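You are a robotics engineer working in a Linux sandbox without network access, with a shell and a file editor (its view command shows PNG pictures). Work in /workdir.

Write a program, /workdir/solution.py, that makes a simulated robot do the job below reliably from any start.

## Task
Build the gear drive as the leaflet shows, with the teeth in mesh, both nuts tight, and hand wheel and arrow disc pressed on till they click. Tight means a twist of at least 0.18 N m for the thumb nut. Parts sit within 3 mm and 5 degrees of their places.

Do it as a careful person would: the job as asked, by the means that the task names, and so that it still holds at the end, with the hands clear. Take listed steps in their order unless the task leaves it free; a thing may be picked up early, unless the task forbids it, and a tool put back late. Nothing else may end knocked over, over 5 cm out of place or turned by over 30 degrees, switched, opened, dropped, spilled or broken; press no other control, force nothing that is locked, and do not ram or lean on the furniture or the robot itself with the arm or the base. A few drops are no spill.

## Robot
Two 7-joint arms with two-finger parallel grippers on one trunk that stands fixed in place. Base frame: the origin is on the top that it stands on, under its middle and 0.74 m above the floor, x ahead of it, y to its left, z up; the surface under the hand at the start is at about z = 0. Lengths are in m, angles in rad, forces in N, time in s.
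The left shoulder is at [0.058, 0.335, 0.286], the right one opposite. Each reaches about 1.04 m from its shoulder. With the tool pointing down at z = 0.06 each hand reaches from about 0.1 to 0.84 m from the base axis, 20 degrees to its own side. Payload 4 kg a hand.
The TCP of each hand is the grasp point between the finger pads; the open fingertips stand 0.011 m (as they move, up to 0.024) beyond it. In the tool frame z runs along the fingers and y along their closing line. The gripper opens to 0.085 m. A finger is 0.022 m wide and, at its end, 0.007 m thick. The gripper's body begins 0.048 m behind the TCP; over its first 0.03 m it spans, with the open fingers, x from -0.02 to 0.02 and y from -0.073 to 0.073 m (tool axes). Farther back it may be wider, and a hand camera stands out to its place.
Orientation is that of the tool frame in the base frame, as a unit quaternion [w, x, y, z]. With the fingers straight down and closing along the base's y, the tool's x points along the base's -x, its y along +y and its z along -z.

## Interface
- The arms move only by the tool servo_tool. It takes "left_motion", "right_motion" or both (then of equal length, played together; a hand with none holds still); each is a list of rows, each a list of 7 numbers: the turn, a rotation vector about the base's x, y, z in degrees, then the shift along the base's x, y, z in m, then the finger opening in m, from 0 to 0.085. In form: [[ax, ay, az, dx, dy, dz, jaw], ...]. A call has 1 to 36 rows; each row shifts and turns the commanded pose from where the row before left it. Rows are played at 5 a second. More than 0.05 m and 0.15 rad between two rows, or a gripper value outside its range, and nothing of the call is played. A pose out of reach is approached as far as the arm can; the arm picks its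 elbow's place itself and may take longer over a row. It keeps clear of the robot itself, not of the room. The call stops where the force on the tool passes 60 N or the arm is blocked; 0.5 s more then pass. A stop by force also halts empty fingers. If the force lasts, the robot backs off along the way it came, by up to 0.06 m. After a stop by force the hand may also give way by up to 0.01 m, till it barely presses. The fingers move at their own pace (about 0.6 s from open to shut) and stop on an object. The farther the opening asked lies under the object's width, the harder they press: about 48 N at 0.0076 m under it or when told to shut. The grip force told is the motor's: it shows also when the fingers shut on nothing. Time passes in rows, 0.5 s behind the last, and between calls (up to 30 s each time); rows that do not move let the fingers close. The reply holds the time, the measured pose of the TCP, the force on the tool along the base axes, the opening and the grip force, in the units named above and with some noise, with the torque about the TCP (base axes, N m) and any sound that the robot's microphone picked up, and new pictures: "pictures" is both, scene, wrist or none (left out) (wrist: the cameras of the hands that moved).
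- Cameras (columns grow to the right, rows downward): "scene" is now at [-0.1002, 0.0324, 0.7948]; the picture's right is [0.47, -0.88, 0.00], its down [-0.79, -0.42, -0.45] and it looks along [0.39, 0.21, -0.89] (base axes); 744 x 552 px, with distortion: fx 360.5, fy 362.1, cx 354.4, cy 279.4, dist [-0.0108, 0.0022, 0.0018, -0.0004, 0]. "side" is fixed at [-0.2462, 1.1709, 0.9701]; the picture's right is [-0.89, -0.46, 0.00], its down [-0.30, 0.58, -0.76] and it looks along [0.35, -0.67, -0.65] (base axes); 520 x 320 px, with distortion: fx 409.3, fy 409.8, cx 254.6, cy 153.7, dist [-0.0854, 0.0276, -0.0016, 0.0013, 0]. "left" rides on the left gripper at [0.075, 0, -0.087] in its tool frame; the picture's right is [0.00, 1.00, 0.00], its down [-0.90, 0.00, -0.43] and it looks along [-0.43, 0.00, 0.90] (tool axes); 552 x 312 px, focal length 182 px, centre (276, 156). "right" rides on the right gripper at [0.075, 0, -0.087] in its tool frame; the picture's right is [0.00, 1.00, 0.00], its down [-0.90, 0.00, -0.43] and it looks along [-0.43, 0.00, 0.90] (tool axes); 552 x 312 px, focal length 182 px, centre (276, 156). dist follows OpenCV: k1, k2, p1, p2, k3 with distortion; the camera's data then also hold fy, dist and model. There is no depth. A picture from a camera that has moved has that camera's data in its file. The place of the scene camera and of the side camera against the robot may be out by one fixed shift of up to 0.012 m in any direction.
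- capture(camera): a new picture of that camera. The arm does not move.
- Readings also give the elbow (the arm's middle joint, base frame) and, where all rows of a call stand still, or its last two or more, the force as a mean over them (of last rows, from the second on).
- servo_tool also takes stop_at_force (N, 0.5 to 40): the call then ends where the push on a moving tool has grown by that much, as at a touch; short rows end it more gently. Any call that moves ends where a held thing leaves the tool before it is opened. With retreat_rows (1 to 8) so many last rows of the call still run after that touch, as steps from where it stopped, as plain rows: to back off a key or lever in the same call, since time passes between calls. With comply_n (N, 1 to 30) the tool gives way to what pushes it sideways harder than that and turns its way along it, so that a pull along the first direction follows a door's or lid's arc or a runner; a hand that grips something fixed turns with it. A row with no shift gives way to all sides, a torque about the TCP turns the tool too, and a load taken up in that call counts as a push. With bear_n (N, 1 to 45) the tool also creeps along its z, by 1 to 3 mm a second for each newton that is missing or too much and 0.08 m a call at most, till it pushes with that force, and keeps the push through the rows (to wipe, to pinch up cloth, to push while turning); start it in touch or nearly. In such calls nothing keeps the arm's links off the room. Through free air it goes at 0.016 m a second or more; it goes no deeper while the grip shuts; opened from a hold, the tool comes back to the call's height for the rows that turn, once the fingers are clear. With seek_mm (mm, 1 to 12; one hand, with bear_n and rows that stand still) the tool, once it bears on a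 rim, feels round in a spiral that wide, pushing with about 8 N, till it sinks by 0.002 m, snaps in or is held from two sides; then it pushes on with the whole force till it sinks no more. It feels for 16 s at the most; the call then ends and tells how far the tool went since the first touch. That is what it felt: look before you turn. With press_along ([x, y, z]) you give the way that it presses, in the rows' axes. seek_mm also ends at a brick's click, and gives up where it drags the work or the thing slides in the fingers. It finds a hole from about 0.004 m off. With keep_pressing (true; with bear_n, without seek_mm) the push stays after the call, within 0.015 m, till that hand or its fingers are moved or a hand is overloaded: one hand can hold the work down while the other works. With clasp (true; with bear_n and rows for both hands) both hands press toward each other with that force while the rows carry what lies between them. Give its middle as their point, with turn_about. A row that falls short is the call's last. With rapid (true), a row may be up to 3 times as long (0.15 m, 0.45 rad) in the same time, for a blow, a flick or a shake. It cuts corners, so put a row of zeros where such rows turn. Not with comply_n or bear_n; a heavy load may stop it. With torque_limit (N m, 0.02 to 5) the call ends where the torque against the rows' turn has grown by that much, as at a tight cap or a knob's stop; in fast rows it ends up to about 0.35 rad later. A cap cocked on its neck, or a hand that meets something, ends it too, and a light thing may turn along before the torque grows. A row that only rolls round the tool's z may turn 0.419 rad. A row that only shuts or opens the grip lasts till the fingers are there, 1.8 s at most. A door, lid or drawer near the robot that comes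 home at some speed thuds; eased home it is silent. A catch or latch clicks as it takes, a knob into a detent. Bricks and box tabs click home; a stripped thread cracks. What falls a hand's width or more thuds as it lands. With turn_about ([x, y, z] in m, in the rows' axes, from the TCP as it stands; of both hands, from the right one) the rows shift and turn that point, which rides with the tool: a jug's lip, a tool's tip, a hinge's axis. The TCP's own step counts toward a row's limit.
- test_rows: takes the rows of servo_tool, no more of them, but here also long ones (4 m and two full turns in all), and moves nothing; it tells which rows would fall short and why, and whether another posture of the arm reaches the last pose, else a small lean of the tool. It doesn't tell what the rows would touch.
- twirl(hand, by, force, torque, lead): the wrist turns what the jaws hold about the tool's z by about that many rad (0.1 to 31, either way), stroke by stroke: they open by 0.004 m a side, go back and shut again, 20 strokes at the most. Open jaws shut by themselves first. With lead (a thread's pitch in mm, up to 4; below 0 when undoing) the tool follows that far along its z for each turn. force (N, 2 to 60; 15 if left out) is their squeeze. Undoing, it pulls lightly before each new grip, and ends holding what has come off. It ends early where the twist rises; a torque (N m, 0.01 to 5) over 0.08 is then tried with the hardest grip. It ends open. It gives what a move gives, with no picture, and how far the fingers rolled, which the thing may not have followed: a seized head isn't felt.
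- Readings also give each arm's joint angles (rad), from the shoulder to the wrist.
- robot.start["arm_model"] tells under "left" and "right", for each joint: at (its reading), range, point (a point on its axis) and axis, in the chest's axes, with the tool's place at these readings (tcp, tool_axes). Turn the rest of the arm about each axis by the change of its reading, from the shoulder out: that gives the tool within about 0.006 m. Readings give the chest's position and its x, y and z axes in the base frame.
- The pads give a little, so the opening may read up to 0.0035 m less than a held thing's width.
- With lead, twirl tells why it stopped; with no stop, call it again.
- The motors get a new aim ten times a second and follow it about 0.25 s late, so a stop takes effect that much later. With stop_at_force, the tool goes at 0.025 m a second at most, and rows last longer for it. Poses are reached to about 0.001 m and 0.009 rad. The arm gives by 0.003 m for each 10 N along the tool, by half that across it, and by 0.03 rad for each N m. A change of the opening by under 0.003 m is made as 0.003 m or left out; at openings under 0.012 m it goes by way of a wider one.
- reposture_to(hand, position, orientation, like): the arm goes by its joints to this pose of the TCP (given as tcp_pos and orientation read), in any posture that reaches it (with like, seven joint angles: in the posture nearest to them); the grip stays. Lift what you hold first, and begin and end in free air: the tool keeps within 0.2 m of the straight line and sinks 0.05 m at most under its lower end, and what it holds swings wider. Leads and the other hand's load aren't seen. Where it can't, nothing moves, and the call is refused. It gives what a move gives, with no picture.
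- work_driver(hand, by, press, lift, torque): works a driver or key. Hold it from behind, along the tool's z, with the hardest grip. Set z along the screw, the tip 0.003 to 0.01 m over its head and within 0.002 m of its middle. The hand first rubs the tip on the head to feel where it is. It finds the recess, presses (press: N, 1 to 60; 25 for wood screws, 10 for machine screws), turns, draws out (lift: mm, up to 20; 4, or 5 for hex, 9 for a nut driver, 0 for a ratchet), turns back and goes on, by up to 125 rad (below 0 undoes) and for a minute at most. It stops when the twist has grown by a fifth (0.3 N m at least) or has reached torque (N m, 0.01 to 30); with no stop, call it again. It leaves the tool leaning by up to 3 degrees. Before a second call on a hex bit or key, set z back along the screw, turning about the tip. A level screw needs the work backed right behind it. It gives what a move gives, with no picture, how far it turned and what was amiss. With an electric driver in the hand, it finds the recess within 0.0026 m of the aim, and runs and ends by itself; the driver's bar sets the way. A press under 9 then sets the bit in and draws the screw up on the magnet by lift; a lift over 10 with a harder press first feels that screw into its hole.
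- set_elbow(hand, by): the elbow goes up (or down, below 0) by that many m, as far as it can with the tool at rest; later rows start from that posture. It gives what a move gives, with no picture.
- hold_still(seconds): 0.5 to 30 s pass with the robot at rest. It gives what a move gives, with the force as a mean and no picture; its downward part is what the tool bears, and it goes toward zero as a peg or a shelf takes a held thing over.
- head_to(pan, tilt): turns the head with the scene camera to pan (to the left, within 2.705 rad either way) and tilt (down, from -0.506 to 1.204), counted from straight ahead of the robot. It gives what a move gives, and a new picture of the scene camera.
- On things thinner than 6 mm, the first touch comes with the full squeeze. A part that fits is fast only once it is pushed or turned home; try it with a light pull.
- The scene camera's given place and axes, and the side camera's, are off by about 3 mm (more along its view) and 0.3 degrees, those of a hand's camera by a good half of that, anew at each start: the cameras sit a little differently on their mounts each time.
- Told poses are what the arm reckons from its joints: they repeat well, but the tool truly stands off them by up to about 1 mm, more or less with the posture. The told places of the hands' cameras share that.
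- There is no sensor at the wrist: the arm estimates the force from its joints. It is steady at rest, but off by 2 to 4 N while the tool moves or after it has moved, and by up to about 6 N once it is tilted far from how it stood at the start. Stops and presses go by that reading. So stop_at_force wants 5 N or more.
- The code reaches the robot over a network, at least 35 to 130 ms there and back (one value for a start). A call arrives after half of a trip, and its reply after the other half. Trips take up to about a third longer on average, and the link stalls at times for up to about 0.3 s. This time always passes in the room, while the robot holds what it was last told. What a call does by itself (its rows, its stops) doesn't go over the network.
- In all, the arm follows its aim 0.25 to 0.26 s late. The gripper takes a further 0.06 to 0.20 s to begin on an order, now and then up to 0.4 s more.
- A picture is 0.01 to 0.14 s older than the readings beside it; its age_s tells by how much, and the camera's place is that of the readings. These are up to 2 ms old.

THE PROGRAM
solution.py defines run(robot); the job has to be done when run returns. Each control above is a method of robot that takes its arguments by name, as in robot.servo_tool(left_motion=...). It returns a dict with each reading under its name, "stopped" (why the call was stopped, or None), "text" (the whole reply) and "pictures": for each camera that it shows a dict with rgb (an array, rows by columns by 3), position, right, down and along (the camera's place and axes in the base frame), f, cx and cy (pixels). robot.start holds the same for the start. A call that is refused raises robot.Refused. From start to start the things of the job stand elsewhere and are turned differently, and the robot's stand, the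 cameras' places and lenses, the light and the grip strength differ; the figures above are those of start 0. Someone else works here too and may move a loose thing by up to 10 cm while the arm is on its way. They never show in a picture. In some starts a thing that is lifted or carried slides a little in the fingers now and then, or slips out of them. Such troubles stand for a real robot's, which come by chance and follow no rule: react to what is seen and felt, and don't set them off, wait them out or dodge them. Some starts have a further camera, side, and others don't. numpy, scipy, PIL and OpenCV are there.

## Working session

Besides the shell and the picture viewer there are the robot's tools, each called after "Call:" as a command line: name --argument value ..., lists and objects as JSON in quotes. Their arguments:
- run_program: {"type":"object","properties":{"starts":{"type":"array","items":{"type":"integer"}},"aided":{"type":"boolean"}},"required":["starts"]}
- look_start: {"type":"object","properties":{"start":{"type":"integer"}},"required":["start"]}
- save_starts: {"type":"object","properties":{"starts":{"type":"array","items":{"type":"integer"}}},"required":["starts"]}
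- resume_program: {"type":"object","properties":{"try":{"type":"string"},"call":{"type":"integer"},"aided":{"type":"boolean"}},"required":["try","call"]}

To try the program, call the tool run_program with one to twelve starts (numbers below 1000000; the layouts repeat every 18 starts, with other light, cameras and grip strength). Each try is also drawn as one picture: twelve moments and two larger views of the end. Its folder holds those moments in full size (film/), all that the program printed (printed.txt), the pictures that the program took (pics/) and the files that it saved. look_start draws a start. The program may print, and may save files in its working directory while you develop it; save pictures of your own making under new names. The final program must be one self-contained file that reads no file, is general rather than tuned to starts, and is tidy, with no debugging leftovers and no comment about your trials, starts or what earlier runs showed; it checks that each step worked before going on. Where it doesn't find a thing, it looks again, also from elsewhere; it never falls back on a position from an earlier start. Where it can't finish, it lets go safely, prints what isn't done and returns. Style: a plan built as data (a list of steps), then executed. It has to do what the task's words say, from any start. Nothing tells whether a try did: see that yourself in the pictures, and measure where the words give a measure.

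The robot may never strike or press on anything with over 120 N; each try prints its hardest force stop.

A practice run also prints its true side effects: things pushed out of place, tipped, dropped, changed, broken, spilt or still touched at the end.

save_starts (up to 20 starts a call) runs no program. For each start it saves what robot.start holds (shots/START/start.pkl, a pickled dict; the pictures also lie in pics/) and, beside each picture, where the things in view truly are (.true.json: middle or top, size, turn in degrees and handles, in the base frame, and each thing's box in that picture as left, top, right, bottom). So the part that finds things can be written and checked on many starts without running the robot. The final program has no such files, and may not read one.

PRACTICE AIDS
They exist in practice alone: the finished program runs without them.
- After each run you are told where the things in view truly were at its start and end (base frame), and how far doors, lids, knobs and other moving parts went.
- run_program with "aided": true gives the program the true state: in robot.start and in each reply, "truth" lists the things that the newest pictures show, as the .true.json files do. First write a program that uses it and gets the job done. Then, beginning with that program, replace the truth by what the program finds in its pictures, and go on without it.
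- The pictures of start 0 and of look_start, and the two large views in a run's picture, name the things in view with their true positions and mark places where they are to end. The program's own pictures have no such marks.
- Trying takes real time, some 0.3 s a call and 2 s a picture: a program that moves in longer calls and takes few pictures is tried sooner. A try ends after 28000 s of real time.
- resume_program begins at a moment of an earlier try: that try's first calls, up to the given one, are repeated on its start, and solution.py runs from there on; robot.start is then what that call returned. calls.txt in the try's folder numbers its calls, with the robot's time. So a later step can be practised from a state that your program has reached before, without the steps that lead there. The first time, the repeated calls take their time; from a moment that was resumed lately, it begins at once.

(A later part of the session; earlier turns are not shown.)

```bash
cd /workdir; cat dev/src/30_vision.py
```

```text
# ---------------------------------------------------------------- seeing

# Hues as log(red / green) and log(blue / green), both counted from those of the wooden top.
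# Some colours have a second, paler hue that they take on in bright light.
HUES = {"wood": [(0.03, -0.04)], "grey": [(-0.2, 0.27)], "tray": [(-0.49, 0.29)], "cloth": [(-0.95, 0.32)],
        "blue": [(-0.71, 0.84)], "green": [(-0.95, -0.3), (-0.6, -0.05)], "red": [(0.85, 0.16), (0.5, 0.15)],
        "yellow": [(0, -1.1), (-0.15, -0.35)], "orange": [(0.45, -0.6), (0.17, -0.3)]}
PASSES_FOR = {"orange": ["wood", "yellow"], "white": ["light"], "black": ["dark"]}    # under glare


def wood_tone(tones, usual):
    """The tone of the top: the warmest that fills a good part of the picture, and not far colder than usual."""
    redder, bluer, _ = (tones - usual).T
    warmth = np.where((redder > -0.16) & (redder - bluer > -0.3) & (tones[:, 2] > 4), tones[:, 0] - tones[:, 1], -9)
    levels = np.arange(1.4, -0.5, -0.02)
    shares = np.array([np.mean(np.abs(warmth - level) < 0.04) for level in levels])
    level = levels[np.argmax(shares >= min(0.07, shares.max()))]
    return np.median(tones[np.abs(warmth - level) <= max(0.1, np.abs(warmth - level).min())], 0)


def classify(rgb, usual):
    """The tone of the top, the log brightness of each pixel, and for each colour the pixels that show it."""
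    light = np.log(rgb + 10)
    tone = np.dstack([light[..., 0] - light[..., 1], light[..., 2] - light[..., 1], light.mean(2)])
    wood = wood_tone(tone[::3, ::3].reshape(-1, 3), usual)
    tone -= wood
    nearest = np.argmin([np.min([length(tone[..., :2] - hue) for hue in hues], 0) for hues in HUES.values()], 0)
    colours = {name: nearest == index for index, name in enumerate(HUES)}
    ground = np.float32(colours["wood"] | colours["tray"])
    lit = cv2.blur(ground * (tone[..., 2] + 0.3 * colours["tray"]), (41, 41))
    shade = tone[..., 2] - lit / (cv2.blur(ground, (41, 41)) + 0.02)
    neutral = cv2.dilate(cv2.erode(np.uint8(colours["grey"]), np.ones((3, 3))), np.ones((7, 7))) > 0
    colours.update(white=(neutral & (shade > 0.15)) | (colours["grey"] & (shade > 0.05)),
                   black=neutral & (shade < -0.35 - 0.25 * colours["tray"]),
                   grey=colours["grey"] & (shade < 0.3),
                   light=(colours["grey"] | colours["wood"]) & (shade > -0.05),
                   dark=(colours["grey"] | colours["wood"]) & (shade < -0.4),
                   work=np.zeros(shade.shape, bool))     # the bed and what is built on it, once they are known
    return wood, tone[..., 2], colours


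class Patch:
    """A square grid of cells, level, round a point."""

    def __init__(self, centre, reach, cell):
        self.centre, self.cell, self.half = np.array(centre[:2], float), cell, int(round(reach / cell))
        steps = np.arange(-self.half, self.half + 1) * cell
        self.xy = np.stack(np.meshgrid(steps, steps), -1) + self.centre

    def cells(self, points):
        return (points[..., :2] - self.centre) / self.cell + self.half

    def read(self, layer, points):
        cells = np.round(self.cells(points)).astype(int).clip(0, 2 * self.half)
        return layer[cells[..., 1], cells[..., 0]]

    def grow(self, mask, by):
        """The mask widened by a length, or narrowed if that is below 0."""
        if by < 0:
            return ~self.grow(~mask, -by)
        return self.distance(mask) <= by + 1e-6

    def distance(self, mask):
        return cv2.distanceTransform(np.uint8(~mask), cv2.DIST_L2, 5) * self.cell


def paint(size, shape, place, project):
    """The mask that a part covers under a projection."""
    fine = np.zeros((5 * size[0], 5 * size[1]), np.uint8)
    for faces in shape.faces(place):
        for face in np.int32(np.round(5 * project(faces).clip(-2000, 4000))):
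            cv2.fillPoly(fine, [face], 1)
    return fine[::5, ::5] > 0


def camera_frame(picture):
    camera = np.eye(4)
    camera[:3] = np.transpose([picture[key] for key in ("right", "down", "along", "position")])
    return camera


class View:
    """A picture with its camera, and the colour that each pixel shows."""

    def __init__(self, picture, correction=np.eye(4), usual_wood=(-1, 1, 0)):
        self.camera = camera_frame(picture) @ correction
        self.eye = self.camera[:3, 3]
        self.focal = np.array([picture["f"], picture.get("fy", picture["f"])])
        self.centre = np.array([picture["cx"], picture["cy"]]) - 0.5
        self.dist = picture.get("dist", np.zeros(5))
        self.rgb = cv2.GaussianBlur(np.float32(picture["rgb"]), (0, 0), 0.6)
        self.hidden = np.zeros(self.rgb.shape[:2], bool)
        self.wood, self.light, self.colours = classify(self.rgb, usual_wood)

    def shows(self, *names):
        return np.any([self.colours[name] for name in names], 0) & ~self.hidden

    def may_show(self, name):
        return self.shows(name, *PASSES_FOR.get(name, []))

    def field(self):
        """The middle of what the picture shows of the table, and how far round it to search."""
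        return ((0.3, 0.0), 0.7) if self.eye[2] > 0.6 else (self.eye[:2], self.eye[2])

    def project(self, points):
        local = (points - self.eye) @ self.camera[:3, :3]
        x, y = np.moveaxis(local[..., :2] / np.maximum(local[..., 2:], 0.01), -1, 0).clip(-4, 4)
        k1, k2, p1, p2, k3 = self.dist
        r2 = x * x + y * y
        radial = 1 + r2 * (k1 + r2 * (k2 + r2 * k3))
        bent = [x * radial + 2 * p1 * x * y + p2 * (r2 + 2 * x * x),
                y * radial + 2 * p2 * x * y + p1 * (r2 + 2 * y * y)]
        return np.stack(bent, -1) * self.focal + self.centre

    def read(self, layer, points):
        """A layer of the picture at a table of points; 0 outside the picture."""
        return cv2.remap(np.float32(layer), np.float32(self.project(points)), None, cv2.INTER_LINEAR)

    def flatten(self, layer, patch, z):
        """A layer of the picture laid on the level plane at height z."""
        return self.read(layer, np.dstack([patch.xy, np.full(patch.xy.shape[:2], z)]))

    def shadow(self, shape, place, patch, z):
        """What a part covers of the level plane at height z."""
        def onto_plane(points):
            rays = points - self.eye
            return patch.cells(self.eye + rays * (z - self.eye[2]) / rays[..., 2:])
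        return paint(patch.xy.shape, shape, place, onto_plane)

    def covered(self, things):
        """The pixels that the gripper or any of the (shape, place) pairs hide, with a margin."""
        mask = self.hidden.copy()
        mask[[0, -1]] = mask[:, [0, -1]] = True
        for shape, place in things:
            mask |= paint(mask.shape, shape, place, self.project)
        return cv2.dilate(np.uint8(mask), np.ones((5, 5), np.uint8)) > 0

    def mark_work(self, things):
        """Notes where the bed and what is built on it show. There, white is what is far lighter than the bed."""
        work = self.colours["work"] = self.covered(things)
        bed = self.light[work & self.shows("grey")]
        for name in ("white", "light") if bed.size else ():
            self.colours[name] &= ~work | (self.light > np.quantile(bed, 0.4) + 0.35)

    def colour_share(self, shape, place):
        """How much of a part's silhouette shows a colour that may be its own."""
        body = paint(self.hidden.shape, shape, place, self.project) & ~self.hidden
        return self.may_show(shape.colour)[body].sum() / (body.sum() + 1)

    def nearest_edges(self, pixels, normals, reach):
        """How far along each normal the picture has an edge, in pixels, and how plain it is (0 to 1)."""
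        steps = np.arange(-reach - 0.75, reach + 0.8, 0.25)
        lines = np.float32(pixels[:, None] + steps[:, None] * normals[:, None])
        profile = cv2.remap(self.rgb, lines, None, cv2.INTER_CUBIC, borderMode=cv2.BORDER_REPLICATE)
        slope = length(profile[:, 4:] - profile[:, :-4])
        before, here, after, steps = slope[:, :-2], slope[:, 1:-1], slope[:, 2:], steps[3:-3]
        peaks = np.where((here >= before) & (here > after), here, 0)
        best = np.arange(len(pixels)), np.argmax(peaks * np.exp(-(steps / reach) ** 2), 1)
        bend = np.maximum(2 * here[best] - before[best] - after[best], 1e-6)
        offsets = steps[best[1]] + 0.125 * np.clip((after[best] - before[best]) / bend, -1, 1)
        return offsets, np.clip((peaks[best] - 3) / 20, 0, 1)


def align(shape, views, places, freedom, others=(), reaches=(4, 3, 2, 1.5)):
    """Finds the values at which the shape's edges lie on those of the pictures.

    `places(values)` gives its frame in each view, `freedom` the likely size of each value and
    `others` the things that may hide it. Returns the values and the share of the edges seen.
    """
    freedom = np.array(freedom, float)
    values, each = 0 * freedom, np.eye(len(freedom))
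    open_pixels = [np.float32(~view.covered(others)) for view in views]
    for reach in reaches:
        found = []
        tried = zip(*(places((values + change) * freedom) for change in [0, *(0.001 * each)]))
        for view, is_open, (place, *nudged) in zip(views, open_pixels, tried):
            points, ways = shape.edges(carry(np.linalg.inv(place), view.eye), view.focal[0])
            seen = view.read(is_open, carry(place, points)[None])[0] > 0.9
            if seen.sum() < 6:
                continue
            pixels = view.project(carry(place, points[seen]))
            along = view.project(carry(place, points[seen] + 1e-4 * ways[seen])) - pixels
            normals = unit(along)[:, ::-1] * [1, -1]
            rates = ((view.project(carry(np.array(nudged), points[seen])) - pixels) * normals).sum(2)
            found.append(np.column_stack([*(rates / 0.001), *view.nearest_edges(pixels, normals, reach)]))
        if not found:
            return 0 * freedom, 0.0
        found = np.vstack(found)
        rates, offsets, plain, step = found[:, :-2], found[:, -2], found[:, -1], 0 * values
        for tolerance in np.geomspace(reach / 2, 0.4, 5):
            weighted = rates.T * plain / (1 + ((offsets - rates @ step) / tolerance) ** 2)
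            step = np.linalg.solve(weighted @ rates + each, weighted @ offsets - values)
        values += step
    return values * freedom, float(np.mean(plain * np.exp(-((offsets - rates @ step) / 0.7) ** 2)))


def fit(shape, views, start, freedom, others=(), reaches=(4, 3, 2, 1.5)):
    """The shape's frame near `start`, and the share of its edges that the views show there."""
    def moved(values):
        return frame(*start[:3, 3]) @ nudge(values) @ frame(*-start[:3, 3]) @ start

    best, share = align(shape, views, lambda values: [moved(values)] * len(views), freedom, others, reaches)
    return moved(best), share


LEVEL = (5 * MM, 5 * MM, 0, 0, 0, 0.2)
ABOUT_LEVEL = (5 * MM, 5 * MM, 0.8 * MM, 0, 0, 0.2)
UPRIGHT = (5 * MM, 5 * MM, 5 * MM, 0, 0, 0.2)
ANYHOW = (5 * MM, 5 * MM, 5 * MM, 0.2, 0.2, 0.2)
LYING = (5 * MM, 5 * MM, 3 * MM, 0.03, 0.03, 0.2)
IN_HAND = (0.6 * MM, 0.6 * MM, 0.4 * MM, 0, 0, 0.1)
ON_AXIS = (0.4 * MM, 0.4 * MM, 2 * MM, 0, 0, 0.07)


def fit_any_spin(shape, views, start, freedom):
    """The best fit of a part whose turn about its own axis is not known."""
    step = 20 * DEG if shape.symmetry > np.pi else 4.5 * DEG
    starts = start @ frame(yaw=[0] if shape is BAR else np.arange(0, max(shape.symmetry, step), step))
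    starts = starts[shape.lowest(starts) > shape.lowest(start) - MM]
    return max((fit(shape, views, each, freedom) for each in starts), key=lambda result: result[1])


def attitude(shape, views, start, level):
    """The frame of a part that may have fallen over: upright, unless another way fits clearly better."""
    found = [(0, start)]
    for rest in shape.rests:
        for likeness, place in spot(views[0], shape, carry(start, [0, 0, shape.height / 2]), 0.015, level, rest)[:1]:
            pivot, upness = frame(*carry(place, [0, 0, shape.waist])), abs(rest[2, 2])
            turns = frame(yaw=[0] if upness > 0.99 else YAWS if upness > 0.5 else [0, np.pi])
            place, _ = max((fit_any_spin(shape, views, way, UPRIGHT) for way in pivot @ turns @ within(pivot, place)),
                           key=lambda result: result[1])
            place, share = fit(shape, views, place, LYING)
            log("   attitude", f"{lean_of(place) / DEG:.0f} likeness {likeness:.2f} share {share:.2f} low {shape.lowest(place) / MM:.1f}")  #DEV
            sunk = np.clip(level - MM - shape.lowest(place), 0, 3 * MM)
            found.append((share + 0.5 * likeness - 0.03 * has_fallen(place) - 0.04 * sunk / MM, place))
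    return max(found, key=lambda result: result[0])[1]


def resting_place(shape, views, start, level):
    """A loose part's frame: flat on the surface at `level`, unless the views show otherwise."""
    if has_fallen(start):
        return fit(shape, views, start, LYING)[0]
    middle = frame(z=shape.prisms[0].high / 2)
    centre, eye = (start @ middle)[:3, 3], views[0].eye
    centre = eye + (centre - eye) * (level + middle[2, 3] - eye[2]) / (centre[2] - eye[2])
    flat, flat_share = fit(shape, views, frame(*centre[:2], level, yaw_of(start)), ABOUT_LEVEL)
    tipped = [flat @ middle @ frame(yaw=yaw, pitch=20 * DEG) @ frame(yaw=-yaw) @ np.linalg.inv(middle)
              for yaw in YAWS[::4]]
    place, share = max((fit(shape, views, each, ANYHOW) for each in [start, flat, *tipped]), key=lambda r: r[1])
    log("   resting", f"level {level} flat {flat_share:.2f} free {share:.2f} lean {lean_of(place) / DEG:.1f}", (place - flat)[:3, 3] / MM)  #DEV
    differs = (lean_of(place) > 6 * DEG or abs(place[2, 3] - level) > 3 * MM) and place[2, 3] > -1.5 * MM
    return place if len(views) > 1 and differs and share > flat_share + 0.08 else flat


def label_contrast(view, bed):
    """How much redder the line by the word TURN shows than that by SLOW."""
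    lines = [[(side * x, -27.2, 10) for x in range(40, 81, 2)] for side in (-1, 1)]
    colours = np.log(view.read(view.rgb, carry(bed, np.array(lines) * MM)) + 10)
    turn, slow = (colours[..., 0] - colours[..., 2]).mean(1)
    return turn - slow


def find_leaflet(view):
    """The frame at the middle of the leaflet's foot, with x pointing behind it."""
    ground = view.shows("wood", "tray")
    printed = view.shows("white") & (cv2.blur(np.abs(cv2.Laplacian(view.light, -1)), (21, 21)) > 0.02)
    face = [(z * np.tan(LEAN), y, z) for z in (0.08, 0.14, 0.2) for y in np.linspace(-0.16, 0.16, 5)]

    def border(out):
        sides = [(z * np.tan(LEAN), side * (LEAFLET[1] + out), z) for side in (-1, 1) for z in np.linspace(0.01, 0.08, 5)]
        return sides + [(-out, y, 0) for y in np.linspace(-0.18, 0.18, 10)]

    def share(layer, points):
        found = view.read(cv2.blur(np.float32(layer), (5, 5)), carry(places, points).reshape(41 * 41, -1, 3))
        return found.reshape(len(places), -1).mean(1)

    best = np.array([0.45, 0, 0])
    for gap, spans in ((0.025, [0.3, 0.7, 1.2]), (0.008, [0.03, 0.04, 0.1])):
        x, y, yaw = choices = combinations(*np.linspace(best - spans, best + spans, 41).T)
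        places = frame(x, y, 0, yaw)
        index = np.argmax(share(ground, border(gap)) - share(ground, border(-gap)) + share(printed, face))
        best = choices[:, index]
    log("   leaflet", best[:2] / MM, best[2] / DEG)  #DEV
    return places[index]


def grain(picture):
    """The squared slope of a picture as complex numbers, so that rise and fall count alike."""
    smooth = np.atleast_3d(cv2.GaussianBlur(np.float32(picture), (0, 0), 0.7))
    return np.sum((np.gradient(smooth, axis=1) + 1j * np.gradient(smooth, axis=0)) ** 2, 2)


def spot(view, shape, centre, reach, z=TRAY / 2, rest=frame()):
    """Where a part seems to rest, within reach of a point: a list of (likeness, frame).

    The likeness is how much more the part's colour shows inside its outline than round it,
    or else how well the picture's edges follow that outline.
    """
    long = shape in (BAR, BED)
    plane, cell = z + shape.prisms[0].high, (3 if long else 1 + view.eye[2]) * MM
    near = Patch(centre, shape.radius + shape.height + 0.01, cell)
    patch = Patch(centre, reach + near.half * cell, cell)
    own, seen, ground, grey = (view.flatten(view.shows(*colours), patch, plane)
                               for colours in ([shape.colour], view.colours, ["wood", "tray", "work"], ["grey"]))
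    akin, edges = view.flatten(view.may_show(shape.colour), patch, plane), grain(view.flatten(view.rgb, patch, plane))
    edges *= seen / (np.abs(edges) + 16)

    def share(layer, mask, whole=None):
        return cv2.filter2D(layer, -1, np.float32(mask) / (whole or mask.sum()), borderType=cv2.BORDER_CONSTANT)

    def likeness(yaw):
        body = view.shadow(shape, frame(*centre[:2], z, yaw) @ rest, near, plane)
        edge, ring = near.grow(body, 5 * MM) & ~body, near.grow(body, 11 * MM) & ~near.grow(body, 5 * MM)
        inside = share(own, body) / np.maximum(share(seen, body), 0.7)
        contrast = inside - share(own, ring) - 0.6 * np.maximum(share(own, edge) - 0.2, 0)
        if not long:
            outline = grain(body)
            match = sum(share(part(edges), part(outline), np.abs(outline).sum()) for part in (np.real, np.imag))
            contrast = np.maximum(contrast, match * np.minimum(0.8, share(akin, body)))
        return contrast * np.minimum(1, share(1.3 * ground + 0.6 * grey, ring))

    yaws = np.arange(0, np.pi, 2 * DEG) if long else YAWS if abs(rest[2, 2]) < 0.99 else [0.0]
    scores = np.array([likeness(yaw) for yaw in yaws])
    best, found = scores.max(0), []
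    while best.max() > 0.3:
        peak = np.unravel_index(best.argmax(), best.shape)
        if np.abs(patch.xy[peak] - patch.centre).max() <= reach + 3 * MM:
            yaw = yaws[scores[:, peak[0], peak[1]].argmax()]
            found.append((float(best[peak]), frame(*patch.xy[peak], z, yaw) @ rest))
        best[length(patch.xy - patch.xy[peak]) < 1.5 * shape.radius] = 0
    return found


def scan(view, shape, centre, reach, rests=(frame(),)):
    """Like spot, best first, but tile by tile, since a tall part's outline changes across a picture."""
    count = 1 if shape in (BAR, BED) else int(np.ceil(reach / (0.15 * view.eye[2])))
    steps = (2 * np.arange(count) + 1 - count) * reach / count
    levels = {BED: [0], BAR: [0, RIM]}.get(shape, [TRAY / 2])
    found = [hit for *shift, z, rest in itertools.product(steps, steps, levels, rests)
             for hit in spot(view, shape, np.add(centre[:2], shift), reach / count, z, rest)]
    return sorted(found, key=lambda hit: -hit[0])


def level_under(view, shape, place):
    """The height of the surface that a part lies on."""
    if shape is BAR or shape.lowest(place) > ON_WORK:
        return shape.lowest(place)
    patch = Patch(place[:2, 3], 0.085, MM)
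    own = view.shadow(shape, place, patch, RIM)
    beside = patch.grow(own, 7 * MM) & ~patch.grow(own, 2 * MM)
    wood, tray = (view.flatten(view.shows(colour), patch, RIM)[beside].sum() for colour in ("wood", "tray"))
    return TRAY * (tray > wood)


def surroundings(view, shape, place):
    """What the fingers could meet round a part, the work aside: points of plain things and of specks."""
    patch = Patch(place[:2, 3], 0.085, MM)
    wood, tray, work, seen = (view.flatten(view.shows(*colours), patch, RIM) > 0.5
                              for colours in (["wood"], ["tray"], ["work"], view.colours))
    wood |= view.flatten(view.shows("wood"), patch, 3 * MM) > 0.5
    seen = patch.grow(seen, -3 * MM)
    own = patch.grow(view.shadow(shape, place, patch, RIM), 2 * MM)
    things = patch.grow(patch.grow(seen & ~wood & ~tray & ~work & ~own, -1.5 * MM), 1.5 * MM)
    inside = np.zeros(tray.shape, np.uint8)
    core = cv2.findNonZero(np.uint8(patch.grow(tray, -3 * MM)))
    if core is not None:
        cv2.fillConvexPoly(inside, cv2.convexHull(core), 1)
    inside = patch.grow(inside > 0, 3 * MM) & ~patch.grow(patch.grow(wood, -2 * MM), 2 * MM)
    rim = inside & patch.grow(seen & ~inside, 5 * MM) & patch.grow(tray, 4 * MM)
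    light = view.flatten(view.light, patch, TRAY)
    specks = np.abs(light - cv2.medianBlur(cv2.medianBlur(light, 5), 5)) > 0.07
    specks &= patch.grow(tray, -8 * MM) & ~own
    points = np.dstack([patch.xy, np.where(things, 0.03, RIM)])
    sparse = np.indices(tray.shape).sum(0) % 4 == 0
    return points[(things | rim) & sparse], points[specks]
```

```bash
cd /workdir; cat dev/src/35_arm.py; cat dev/build.py; cat dev/sm.sh
```

```text
# ---------------------------------------------------------------- the hand

DOWN = np.diag([-1.0, 1.0, -1.0, 1.0])
OPEN = 0.085
TRAVEL = 0.135          # height of the TCP on its way from place to place
TALLEST = 0.07          # of what else lies on the table
AMPLE = 0.035           # distance to keep from the leaflet
YAWS = np.arange(0, TURN, 18 * DEG)
TILTS = (-65 * DEG, 45 * DEG)     # between these the hand and its camera stay off the table

# Balls (x, y, z, radius) round the hand and the wrist, in the tool's frame.
HAND = np.array([(0.08, 0, -0.104, 0.02), (-0.036, 0, -0.105, 0.022), (0, 0, -0.09, 0.04),
                 (0, 0, -0.15, 0.047), (0, 0, -0.21, 0.047), (0, 0, -0.31, 0.055),
                 (0.055, 0.03, -0.15, 0.018), (0.055, -0.03, -0.15, 0.018),
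                 (0, 0.045, -0.04, 0.028), (0, -0.045, -0.04, 0.028),
                 (0, 0.022, 0.008, 0.016), (0, -0.022, 0.008, 0.016)])
# Rods (end, end, radius) round the trunk and the arms' columns.
STAND = [((0, 0, 0), (0, 0, 0.05), 0.05), ((-0.08, 0, 0.1), (0.052, 0, 0.1), 0.033),
         ((0, 0, 0.11), (-0.12, 0, 0.78), 0.025),
         ((0.06, 0.33, 0), (0.06, 0.33, 0.29), 0.05), ((0.06, -0.33, 0), (0.06, -0.33, 0.29), 0.05)]


def tool_frame(poses):
    x, y, z, yaw, tilt = np.moveaxis(np.asarray(poses, float), -1, 0)
    return frame(x, y, z, yaw, -tilt) @ DOWN


def pose_of(tool):
    yaw, tilt = np.arctan2(-tool[..., 0, 1], tool[..., 1, 1]), np.arctan2(-tool[..., 2, 0], -tool[..., 2, 2])
    return np.concatenate([tool[..., :3, 3], np.stack([yaw, tilt], -1)], -1)


def poses_that_put(points, targets, yaws, tilts):
    """The tool poses that bring points of the tool's frame to the targets."""
    poses = np.stack(np.broadcast_arrays(0.0, 0.0, 0.0, yaws, tilts), -1)
    poses[:, :3] = targets - (tool_frame(poses)[:, :3, :3] @ np.asarray(points)[..., None])[..., 0]
    return poses


def fingertip(width):
    """How far the fingertips stand beyond the TCP at an opening."""
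    return np.sqrt(0.0571 ** 2 - (width / 2 - 0.0049) ** 2) - 0.0327


def gripper_blocks(width):
    """The corners of the pads, the links and the palm, in the tool's frame."""
    tip, y = fingertip(width) / MM, width / 2 / MM
    pad = [(11, y + 1, tip), (11, y + 8, tip), (11, y + 1, tip - 38), (11, y + 16, tip - 30)]
    link = [(13.5, y + 6, tip - 38), (8, y + 29, tip - 36), (19.5, y + 3, tip - 46), (19.5, 8, -80), (8, 75, -75)]
    palm = [(14, 0, -48), (14, 40, -48), (40, 0, -80), (40, 40, -80)]
    return [np.vstack([np.multiply(block, (front, side, 1)) for front in (-1, 1)]) * MM
            for block in (pad, link, palm) for side in (-1, 1)]


def crowding(poses, points, shut, opened):
    """How much the gripper, at any opening between the two, is hemmed in by the points.

    It is 0 with room to spare, 1 at a touch and up to 9 where they are well in its way.
    """
    room = np.ones(len(poses))
    for index, tool in enumerate(tool_frame(poses) if len(points) else []):
        x, y, z = carry(np.linalg.inv(tool), points).T
        back = (fingertip(shut) - z) / MM
        deep = np.where((x > 0) & (back > 100), 100, np.interp(back, [30, 45, 80, 100], [11, 20, 20, 55]))
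        wide = opened / 2 + np.interp(back, [0, 12, 30, 36, 50], [7.5, 9, 16, 30, 73 - opened / 2 / MM]) * MM
        inner = np.where(back < 60, shut / 2 - np.abs(y), -1)
        room[index] = np.max([np.abs(x) - deep * MM, np.abs(y) - wide, inner, -2.5 * back * MM], 0).min()
    return np.clip(1 - room / (4 * MM), 0, 3) ** 2


def ways_to_right(part, place):
    """Tool poses that hold a fallen part so that swinging the hand over stands it up, and their cost."""
    axis, tip = place[:3, 2], fingertip(part.width)
    yaw, tilt, slide, deep = combinations(np.arctan2(axis[1], axis[0]) + YAWS, np.linspace(*TILTS, 12),
                                          [0, -3.5, 3.5, -7, 7], [1, 4, 8])
    poses = poses_that_put(np.c_[slide * MM, 0 * slide, tip - deep * MM], carry(place, [0, 0, part.waist]), yaw, tilt)
    tools = tool_frame(poses)
    x, y, z = (axis @ tools[:, :3, :3]).T
    left_over = np.abs(np.arctan2(-x, -z) - np.arctan2(-x, -z).clip(*TILTS))
    cost = (left_over / (10 * DEG) + np.abs(y) / (4 * DEG) + tilt ** 2 + np.arccos(-z.clip(-1, 1)) ** 2
            + (slide / 9) ** 2 - deep / 8)
    cost += 10 * (left_over > lean_of(place) - 60 * DEG)    # these only serve to move it to a better spot
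    corners = carry(tools, [(-0.011, 0, tip), (0.011, 0, tip)])[..., 2].min(1)
    sound = (np.abs(y) < 10 * DEG) & (corners > part.lowest(place) + MM)
    return poses[sound], cost[sound]


def ways_to_take(part, place):
    """Tool poses that have the part between the pads, and their cost."""
    if has_fallen(place):
        return ways_to_right(part, place)
    yaws, slides = ([0, np.pi], np.arange(-45, 46, 15)) if part is BAR else (YAWS, [0, -3, 3, -6, 6])
    yaw, tilt, slide, rise = combinations(yaw_of(place) + yaws, np.arange(-60, 46, 15) * DEG, slides, [0, 0.3, 0.6, 1])
    axis = place[:3, 2]
    ahead, aside = axis[0] * np.cos(yaw) + axis[1] * np.sin(yaw), axis[1] * np.cos(yaw) - axis[0] * np.sin(yaw)
    edge = np.clip(tilt / (30 * DEG), -1, 1) * 7 + slide
    corner = (11 - edge * np.sign(tilt)) * np.sin(np.abs(tilt)) * MM
    height = np.interp(rise, [0, 1], part.tips) + corner
    poses = poses_that_put(np.c_[edge * MM, 0 * edge, 0 * edge + fingertip(part.width)],
                           place[:3, 3] + np.outer(height, axis), yaw, tilt + np.arctan2(-ahead, axis[2]))
    cost = np.abs(tilt) / (30 * DEG) + (slide / max(slides)) ** 2 + 1.2 * rise ** 2 + np.abs(aside) / (8 * DEG)
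    sound = (tilt == 0) | ((np.abs(edge) <= 7) & (height < part.prisms[0].high - 3 * MM) & (part is not BAR))
    return poses[sound], cost[sound]


# ---------------------------------------------------------------- the arms

class Arm:
    """One arm: what it can reach, how it moves and what its camera sees."""

    UPPER, FORE, WRIST = 0.4208, 0.3143, 0.3095

    def __init__(self, robot, name, side, sounds):
        self.robot, self.name, self.side, self.sounds = robot, name, side, sounds
        self.shoulder = np.array([0.06, 0.33 * side, 0.286])
        self.reading = robot.start
        self.aim, self.jaw = self.tool, OPEN
        first = View(robot.start["pictures"][name])
        self.mount = within(self.tool, first.camera)
        self.wood = first.wood          # the tone of the top as this camera shows it
        self.correction = np.eye(4)     # from the camera's told place to its true one
        self.bed = None                 # the bed's frame as this arm has measured it
        self.load, self.grip = None, None     # the part in the fingers, and its frame in the tool's

    @property
    def tool(self):
        tool = frame(*self.reading[self.name + "_tcp_pos"])
        tool[:3, :3] = Rotation.from_quat(np.roll(self.reading[self.name + "_orientation"], -1)).as_matrix()
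        return tool

    @property
    def width(self):
        return self.reading[self.name + "_width"]

    @property
    def joints(self):
        return self.reading[self.name + "_joint angles"]

    @property
    def twist(self):
        return self.reading[self.name + "_wrist_torque"][2]

    @property
    def foot(self):
        """The height of the load's foot, or of its lowest point if it is not upright."""
        place = self.tool @ self.grip
        return self.load.lowest(place) if lean_of(place) > 6 * DEG else place[2, 3]

    @property
    def tips(self):
        """The height of the fingertips' lowest corner."""
        return carry(self.tool, [(x, 0, fingertip(self.width)) for x in (-0.011, 0.011)])[:, 2].min()

    def poses_to_stand(self, points, spins):
        """The tool poses that have the load at the points, as upright as can be, turned by the spins."""
        tilt = np.arctan2(-self.grip[0, 2], -self.grip[2, 2]).clip(*TILTS)
        turned = yaw_of(tool_frame([0, 0, 0, 0, tilt]) @ self.grip)
        return poses_that_put(self.grip[:3, 3], points, np.asarray(spins) - turned, tilt)

    def balls(self):
        """Balls round the hand and what it holds, in the tool's frame."""
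        if self.load is not BAR:
            return HAND
        along = carry(self.grip, np.outer(np.linspace(-0.11, 0.11, 11), [1, 0, 0]))
        return np.vstack([HAND, np.c_[along, np.full(len(along), 0.014)]])

    def postures(self, poses, spare=1.0):
        """Which of the poses lie within the joints' ranges; the centres and radii of balls round the arm."""
        tools = tool_frame(poses)
        wrist = tools[:, :3, 3] - self.WRIST * tools[:, :3, 2] - self.shoulder
        span, azimuth = length(wrist), np.arctan2(wrist[:, 1], wrist[:, 0])
        upper, fore = self.UPPER, self.FORE
        lift = (np.arccos(wrist[:, 2] / span)
                - np.arccos(np.clip((upper ** 2 - fore ** 2 + span ** 2) / (2 * upper * span), -1, 1)))
        bend = np.arccos(np.clip((span ** 2 - upper ** 2 - fore ** 2) / (2 * upper * fore), -1, 1))
        forearm = frame(yaw=azimuth, pitch=lift + bend)
        hand = within(forearm, tools)
        swing, flex = np.arctan2(hand[:, 1, 2], hand[:, 0, 2]), np.arccos(hand[:, 2, 2].clip(-1, 1))
        roll = np.arctan2(-hand[:, 2, 1], hand[:, 2, 0])
        able = ((span > 0.255 + 0.01 * spare) & (span < 0.725 - 0.008 * spare) & (flex > 0.08)
                & (flex < 2.0 - 0.1 * spare) & (np.abs(swing) < 2.0) & (np.abs(roll) < 3.0 - 0.2 * spare))
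        balls = self.balls()
        arm = (wrist + self.shoulder)[:, None] - forearm[:, None, :3, 2] * np.c_[[0.1, 0.2, 0.3]]
        return able, np.concatenate([carry(tools, balls[:, :3]), arm], 1), np.r_[balls[:, 3], [0.055] * 3]

    def reaches(self, poses, spare=1.0):
        """Which of the poses the arm can take up, clear of the robot itself."""
        able, centres, radii = self.postures(poses, spare)
        other_arm = (self.shoulder * [1, -1, 1], self.shoulder * [1, -1, 2.5], 0.075)
        for start, end, radius in [*STAND, other_arm]:
            rod = np.subtract(end, start)
            nearest = start + np.clip((centres - start) @ rod / (rod @ rod), 0, 1)[..., None] * rod
            able &= (length(centres - nearest) - radii).min(1) > radius + (5 + 5 * spare) * MM
        return able

    def rows(self, frames):
        path = np.array([self.aim, *frames])
        turns = Rotation.from_matrix(path[1:, :3, :3] @ np.swapaxes(path[:-1, :3, :3], 1, 2))
        shifts = np.diff(path[:, :3, 3].round(4), axis=0)     # the robot counts in tenths of a millimetre
        rows = np.c_[turns.as_rotvec() / DEG, shifts, np.full(len(frames), self.jaw)]
        return {self.name + "_motion": rows.tolist()}

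    def can_follow(self, frames):
        """Asks the robot whether it could lead the tool through the frames."""
        few = np.unique(np.linspace(0, len(frames) - 1, 36).round().astype(int))
        text = self.robot.test_rows(**self.rows(frames[few]))["text"]
        if "every row is in reach" not in text: log("   test_rows:", pose_of(frames[-1]), text[:300])  #DEV
        return "every row is in reach" in text

    def play(self, frames, **options):
        """Leads the tool through the frames, one a row. Returns why it stopped early, if it did."""
        for first in range(0, len(frames), 36):
            chunk = frames[first:first + 36]
            self.reading = self.robot.servo_tool(**self.rows(chunk), **options)
            self.sounds.add(str(self.reading.get("heard")))
            self.aim = chunk[-1]
            trace(self, chunk, options)  #DEV
            if self.reading["stopped"] or "bear_n" in options:
                self.aim = self.tool
                return self.reading["stopped"]
        return None

    def line(self, goal, stride=0.04):
        count = max(1, int(np.ceil((apart(self.aim, goal) / [stride, 0.14]).max())))
        return between(self.aim, goal, np.arange(1, count + 1) / count)

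    def glide(self, frames, **options):
        """Moves through free air and comes to rest."""
        stopped = self.play([*frames, frames[-1]], **options)
        if stopped:
            raise Setback(f"the {self.name} arm was stopped on its way ({stopped})")
        off = (apart(self.aim, self.tool) / [1.5 * MM, 1 * DEG]).max()
        self.aim = between(self.aim, self.tool, [1 if off > 1 else 0.4])[0]
        if off > 8:
            raise OutOfReach(f"the {self.name} arm fell short of its aim")

    def lower(self, by, force):
        """Goes down gently. Tells whether it met something before the end."""
        return bool(self.play(self.line(frame(z=-by) @ self.aim, 3 * MM), stop_at_force=force))

    def rise(self):
        """Goes straight up to the height for travel, or as far as the arm can."""
        if self.aim[2, 3] < TRAVEL - 5 * MM:
            with suppress(OutOfReach):
                self.glide(self.line(frame(z=TRAVEL - self.aim[2, 3]) @ self.aim, 0.025))

    def set_jaw(self, opening):
        self.jaw = float(np.clip(opening, 0, OPEN))
        self.play([self.aim])

    def let_go(self):
        part, self.load = self.load, None
        self.set_jaw(part.width + 10 * MM)

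    def raise_elbow(self):
        self.reading = self.robot.set_elbow(hand=self.name, by=0.2)
        self.aim = self.tool

    def unwind(self, pose):
        """Goes to a parking pose by the joints, to end with none of them wound up."""
        turn = np.roll(Rotation.from_matrix(tool_frame(pose)[:3, :3]).as_quat(), 1)
        like = [self.side * float(wrap(np.pi - pose[3])), 0.25, 0, 1.6, 0, 1.3, 0]
        self.reading = self.robot.reposture_to(hand=self.name, position=pose[:3].tolist(),
                                               orientation=turn.tolist(), like=like)
        self.aim = self.tool

    def swing(self, start, end):
        """The poses on the way between two places, each (azimuth, radius, z, yaw, tilt).

        Azimuth and radius are those of the wrist, from the shoulder.
        """
        def poses(count):
            azimuth, radius, z, yaw, tilt = np.linspace(start, end, count + 1).T
            xy = (complex(*self.shoulder[:2]) + radius * np.exp(1j * azimuth)
                  + self.WRIST * np.sin(tilt) * np.exp(1j * yaw))
            return np.c_[xy.real, xy.imag, z, yaw, tilt]

        steps = np.diff(poses(10), axis=0)
        return poses(int(10 * max(length(steps[:, :3]).max() / 0.04, length(steps[0, 3:]) / 0.13) + 0.95))[1:]

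    def routes(self, goal):
        """Ways to a pose, as lists of poses: the plain swing first, then ever wider detours."""
        poses = np.array([pose_of(self.aim), goal])
        x, y, _ = (carry(tool_frame(poses), [[0, 0, -self.WRIST]])[:, 0] - self.shoulder).T
        azimuth = np.arctan2(y, x)
        start, last = np.c_[azimuth, np.hypot(x, y), poses[:, 2], azimuth + (poses[:, 3] - azimuth) % TURN, poses[:, 4]]
        dice = np.random.default_rng(0)
        for width in np.linspace(0, 1, 1000) ** 0.25:
            end = last - [0, 0, 0, np.copysign(TURN, last[3] - start[3]) * (dice.random() < width - 0.6), 0]
            up, over = (np.r_[place[:2], max(place[2], TRAVEL), place[3:]] for place in (start, end))
            bends = up + np.sort(dice.random((2, 1)), 0) * (over - up)
            bends[:, 1:4] += width * dice.uniform([-0.25, 0, -0.6], [0.2, 0.25, 0.6], (2, 3))
            bends[:, 4] *= 1 - width * dice.random(2)
            up[:2] += width * dice.uniform(-1, 1, 2) * [0.1, 0.04]
            corners = [start, up, *bends, over, end] if width else [start, up, over, end]
            yield np.vstack([*(self.swing(a, b) for a, b in itertools.pairwise(corners)), goal])

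    def travel(self, goal, is_clear, onward=()):
        """Goes to a pose, if there is a way there and on through the onward frames. Sinks to it gently."""
        sound = (route for route in self.routes(goal)
                 if self.reaches(route[min(2, len(route) - 1):], 0).all() and is_clear(self, route))
        for route in itertools.islice(sound, 0, 30, 5):
            if self.can_follow(np.array([*tool_frame(route), *onward])):
                aloft = np.flatnonzero(route[:, 2] > TRAVEL - 0.02).max(initial=0) + 1
                self.glide([*self.line(tool_frame(route[0])), *tool_frame(route[1:aloft])])
                if aloft < len(route):
                    self.glide(self.line(tool_frame(goal), 5 * MM), stop_at_force=12)
                return True
        log("   no route", self.name, pose_of(self.aim), goal)  #DEV
        return False

    def look(self):
        """A picture from this hand, with the gripper masked, and the tool's frame as it was taken."""
        picture = self.robot.capture(camera=self.name)["pictures"][self.name]
        view = View(picture, self.correction, self.wood)
        view.tool = camera_frame(picture) @ np.linalg.inv(self.mount)
        mask = np.zeros(view.hidden.shape, np.uint8)
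        for block in gripper_blocks(self.width):
            cv2.fillConvexPoly(mask, cv2.convexHull(np.int32(view.project(carry(view.tool, block)).round())), 1)
        view.hidden = mask > 0
        keep(self, picture, view)  #DEV
        return view


import sys,glob
src=''.join(open(f).read() for f in sorted(glob.glob('/workdir/dev/src/*.py')))
if 'final' in sys.argv: src=''.join(l for l in src.splitlines(True) if not l.rstrip().endswith('#DEV'))
else: src+=open('/workdir/dev/instr.py').read()+''.join(open(a).read() for a in sys.argv[1:])
open('/workdir/solution.py','w').write(src); compile(src,'solution.py','exec'); print(len(src.splitlines()),'lines')
#!/bin/bash
# brief log
grep -v -E "vs truth|resting|again|bed check|grip |test_rows|hits" runs/$1/${LOG:-log.txt} | cut -c1-${2:-150} | awk '{k=$0; sub(/^\[[^]]*\] */,"",k); split(k,a," "); key=a[1] a[2]; if(a[1]=="stroke") key="stroke"; if(key==last && (a[1]=="no"||a[1]=="stroke")) {n++} else {if(n) print "      ... x" n; n=0; print}; last=key}'
```

```bash
cd /workdir; grep -n "rival" solution.py dev/src_028/40_job.py; grep -l "mount the thumb nut" runs/0{28,29,32}_*/log.txt | while read f; do n=$(awk '/== mount the thumb nut/{on=1} /== tighten/{on=0} on && /lowered/{c++} END{print c}' $f); echo $f $n; done
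```

```text
solution.py:1200:        rivals = [other for other in (TALL, NUT, DISC) if other is not part and other.colour == part.colour]
solution.py:1203:            best_rival = max([score for other in rivals for score, at in spot(view, other, middle, 0.02)
solution.py:1205:            if likeness > best_rival - 0.1 and view.read(taken, carry(place, [[[0, 0, 5 * MM]]])) < 0.5:
solution.py:1207:                yield likeness - 0.3 * (likeness < best_rival) - 2 * float(astray), place
dev/src_028/40_job.py:189:        rivals = [other for other in (TALL, NUT, DISC) if other is not part and other.colour == part.colour]
dev/src_028/40_job.py:191:            best_rival = max([hit[0] for other in rivals for hit in spot(view, other, place[:2, 3], 0.012)], default=0)
dev/src_028/40_job.py:192:            if likeness > best_rival - 0.1 and view.read(taken, carry(place, [[[0, 0, 5 * MM]]])) < 0.5:
dev/src_028/40_job.py:194:                yield likeness - 0.3 * (likeness < best_rival) - 2 * float(astray), place
runs/028_start121/log.txt 4
runs/028_start130/log.txt 2
runs/028_start158/log.txt 2
runs/028_start170/log.txt 2
runs/028_start184/log.txt 2
runs/028_start209/log.txt 5
runs/028_start214/log.txt 3
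runs/028_start215/log.txt 6
runs/028_start232/log.txt 2
runs/028_start258/log.txt
runs/028_start39/log.txt 2
runs/028_start45/log.txt 2
runs/029_start300/log.txt
runs/029_start301/log.txt 3
runs/029_start302/log.txt
runs/029_start303/log.txt 10
runs/029_start304/log.txt 3
runs/029_start305/log.txt 2
runs/029_start306/log.txt
runs/029_start307/log.txt
runs/029_start308/log.txt 2
runs/029_start309/log.txt 3
runs/029_start310/log.txt 3
runs/029_start311/log.txt 2
runs/032_start312/log.txt 5
runs/032_start313/log.txt 2
runs/032_start314/log.txt 3
runs/032_start315/log.txt 3
runs/032_start316/log.txt 1
runs/032_start317/log.txt 3
runs/032_start318/log.txt 2
runs/032_start319/log.txt 18
runs/032_start320/log.txt 2
runs/032_start321/log.txt 2
runs/032_start322/log.txt 2
runs/032_start323/log.txt 3
```

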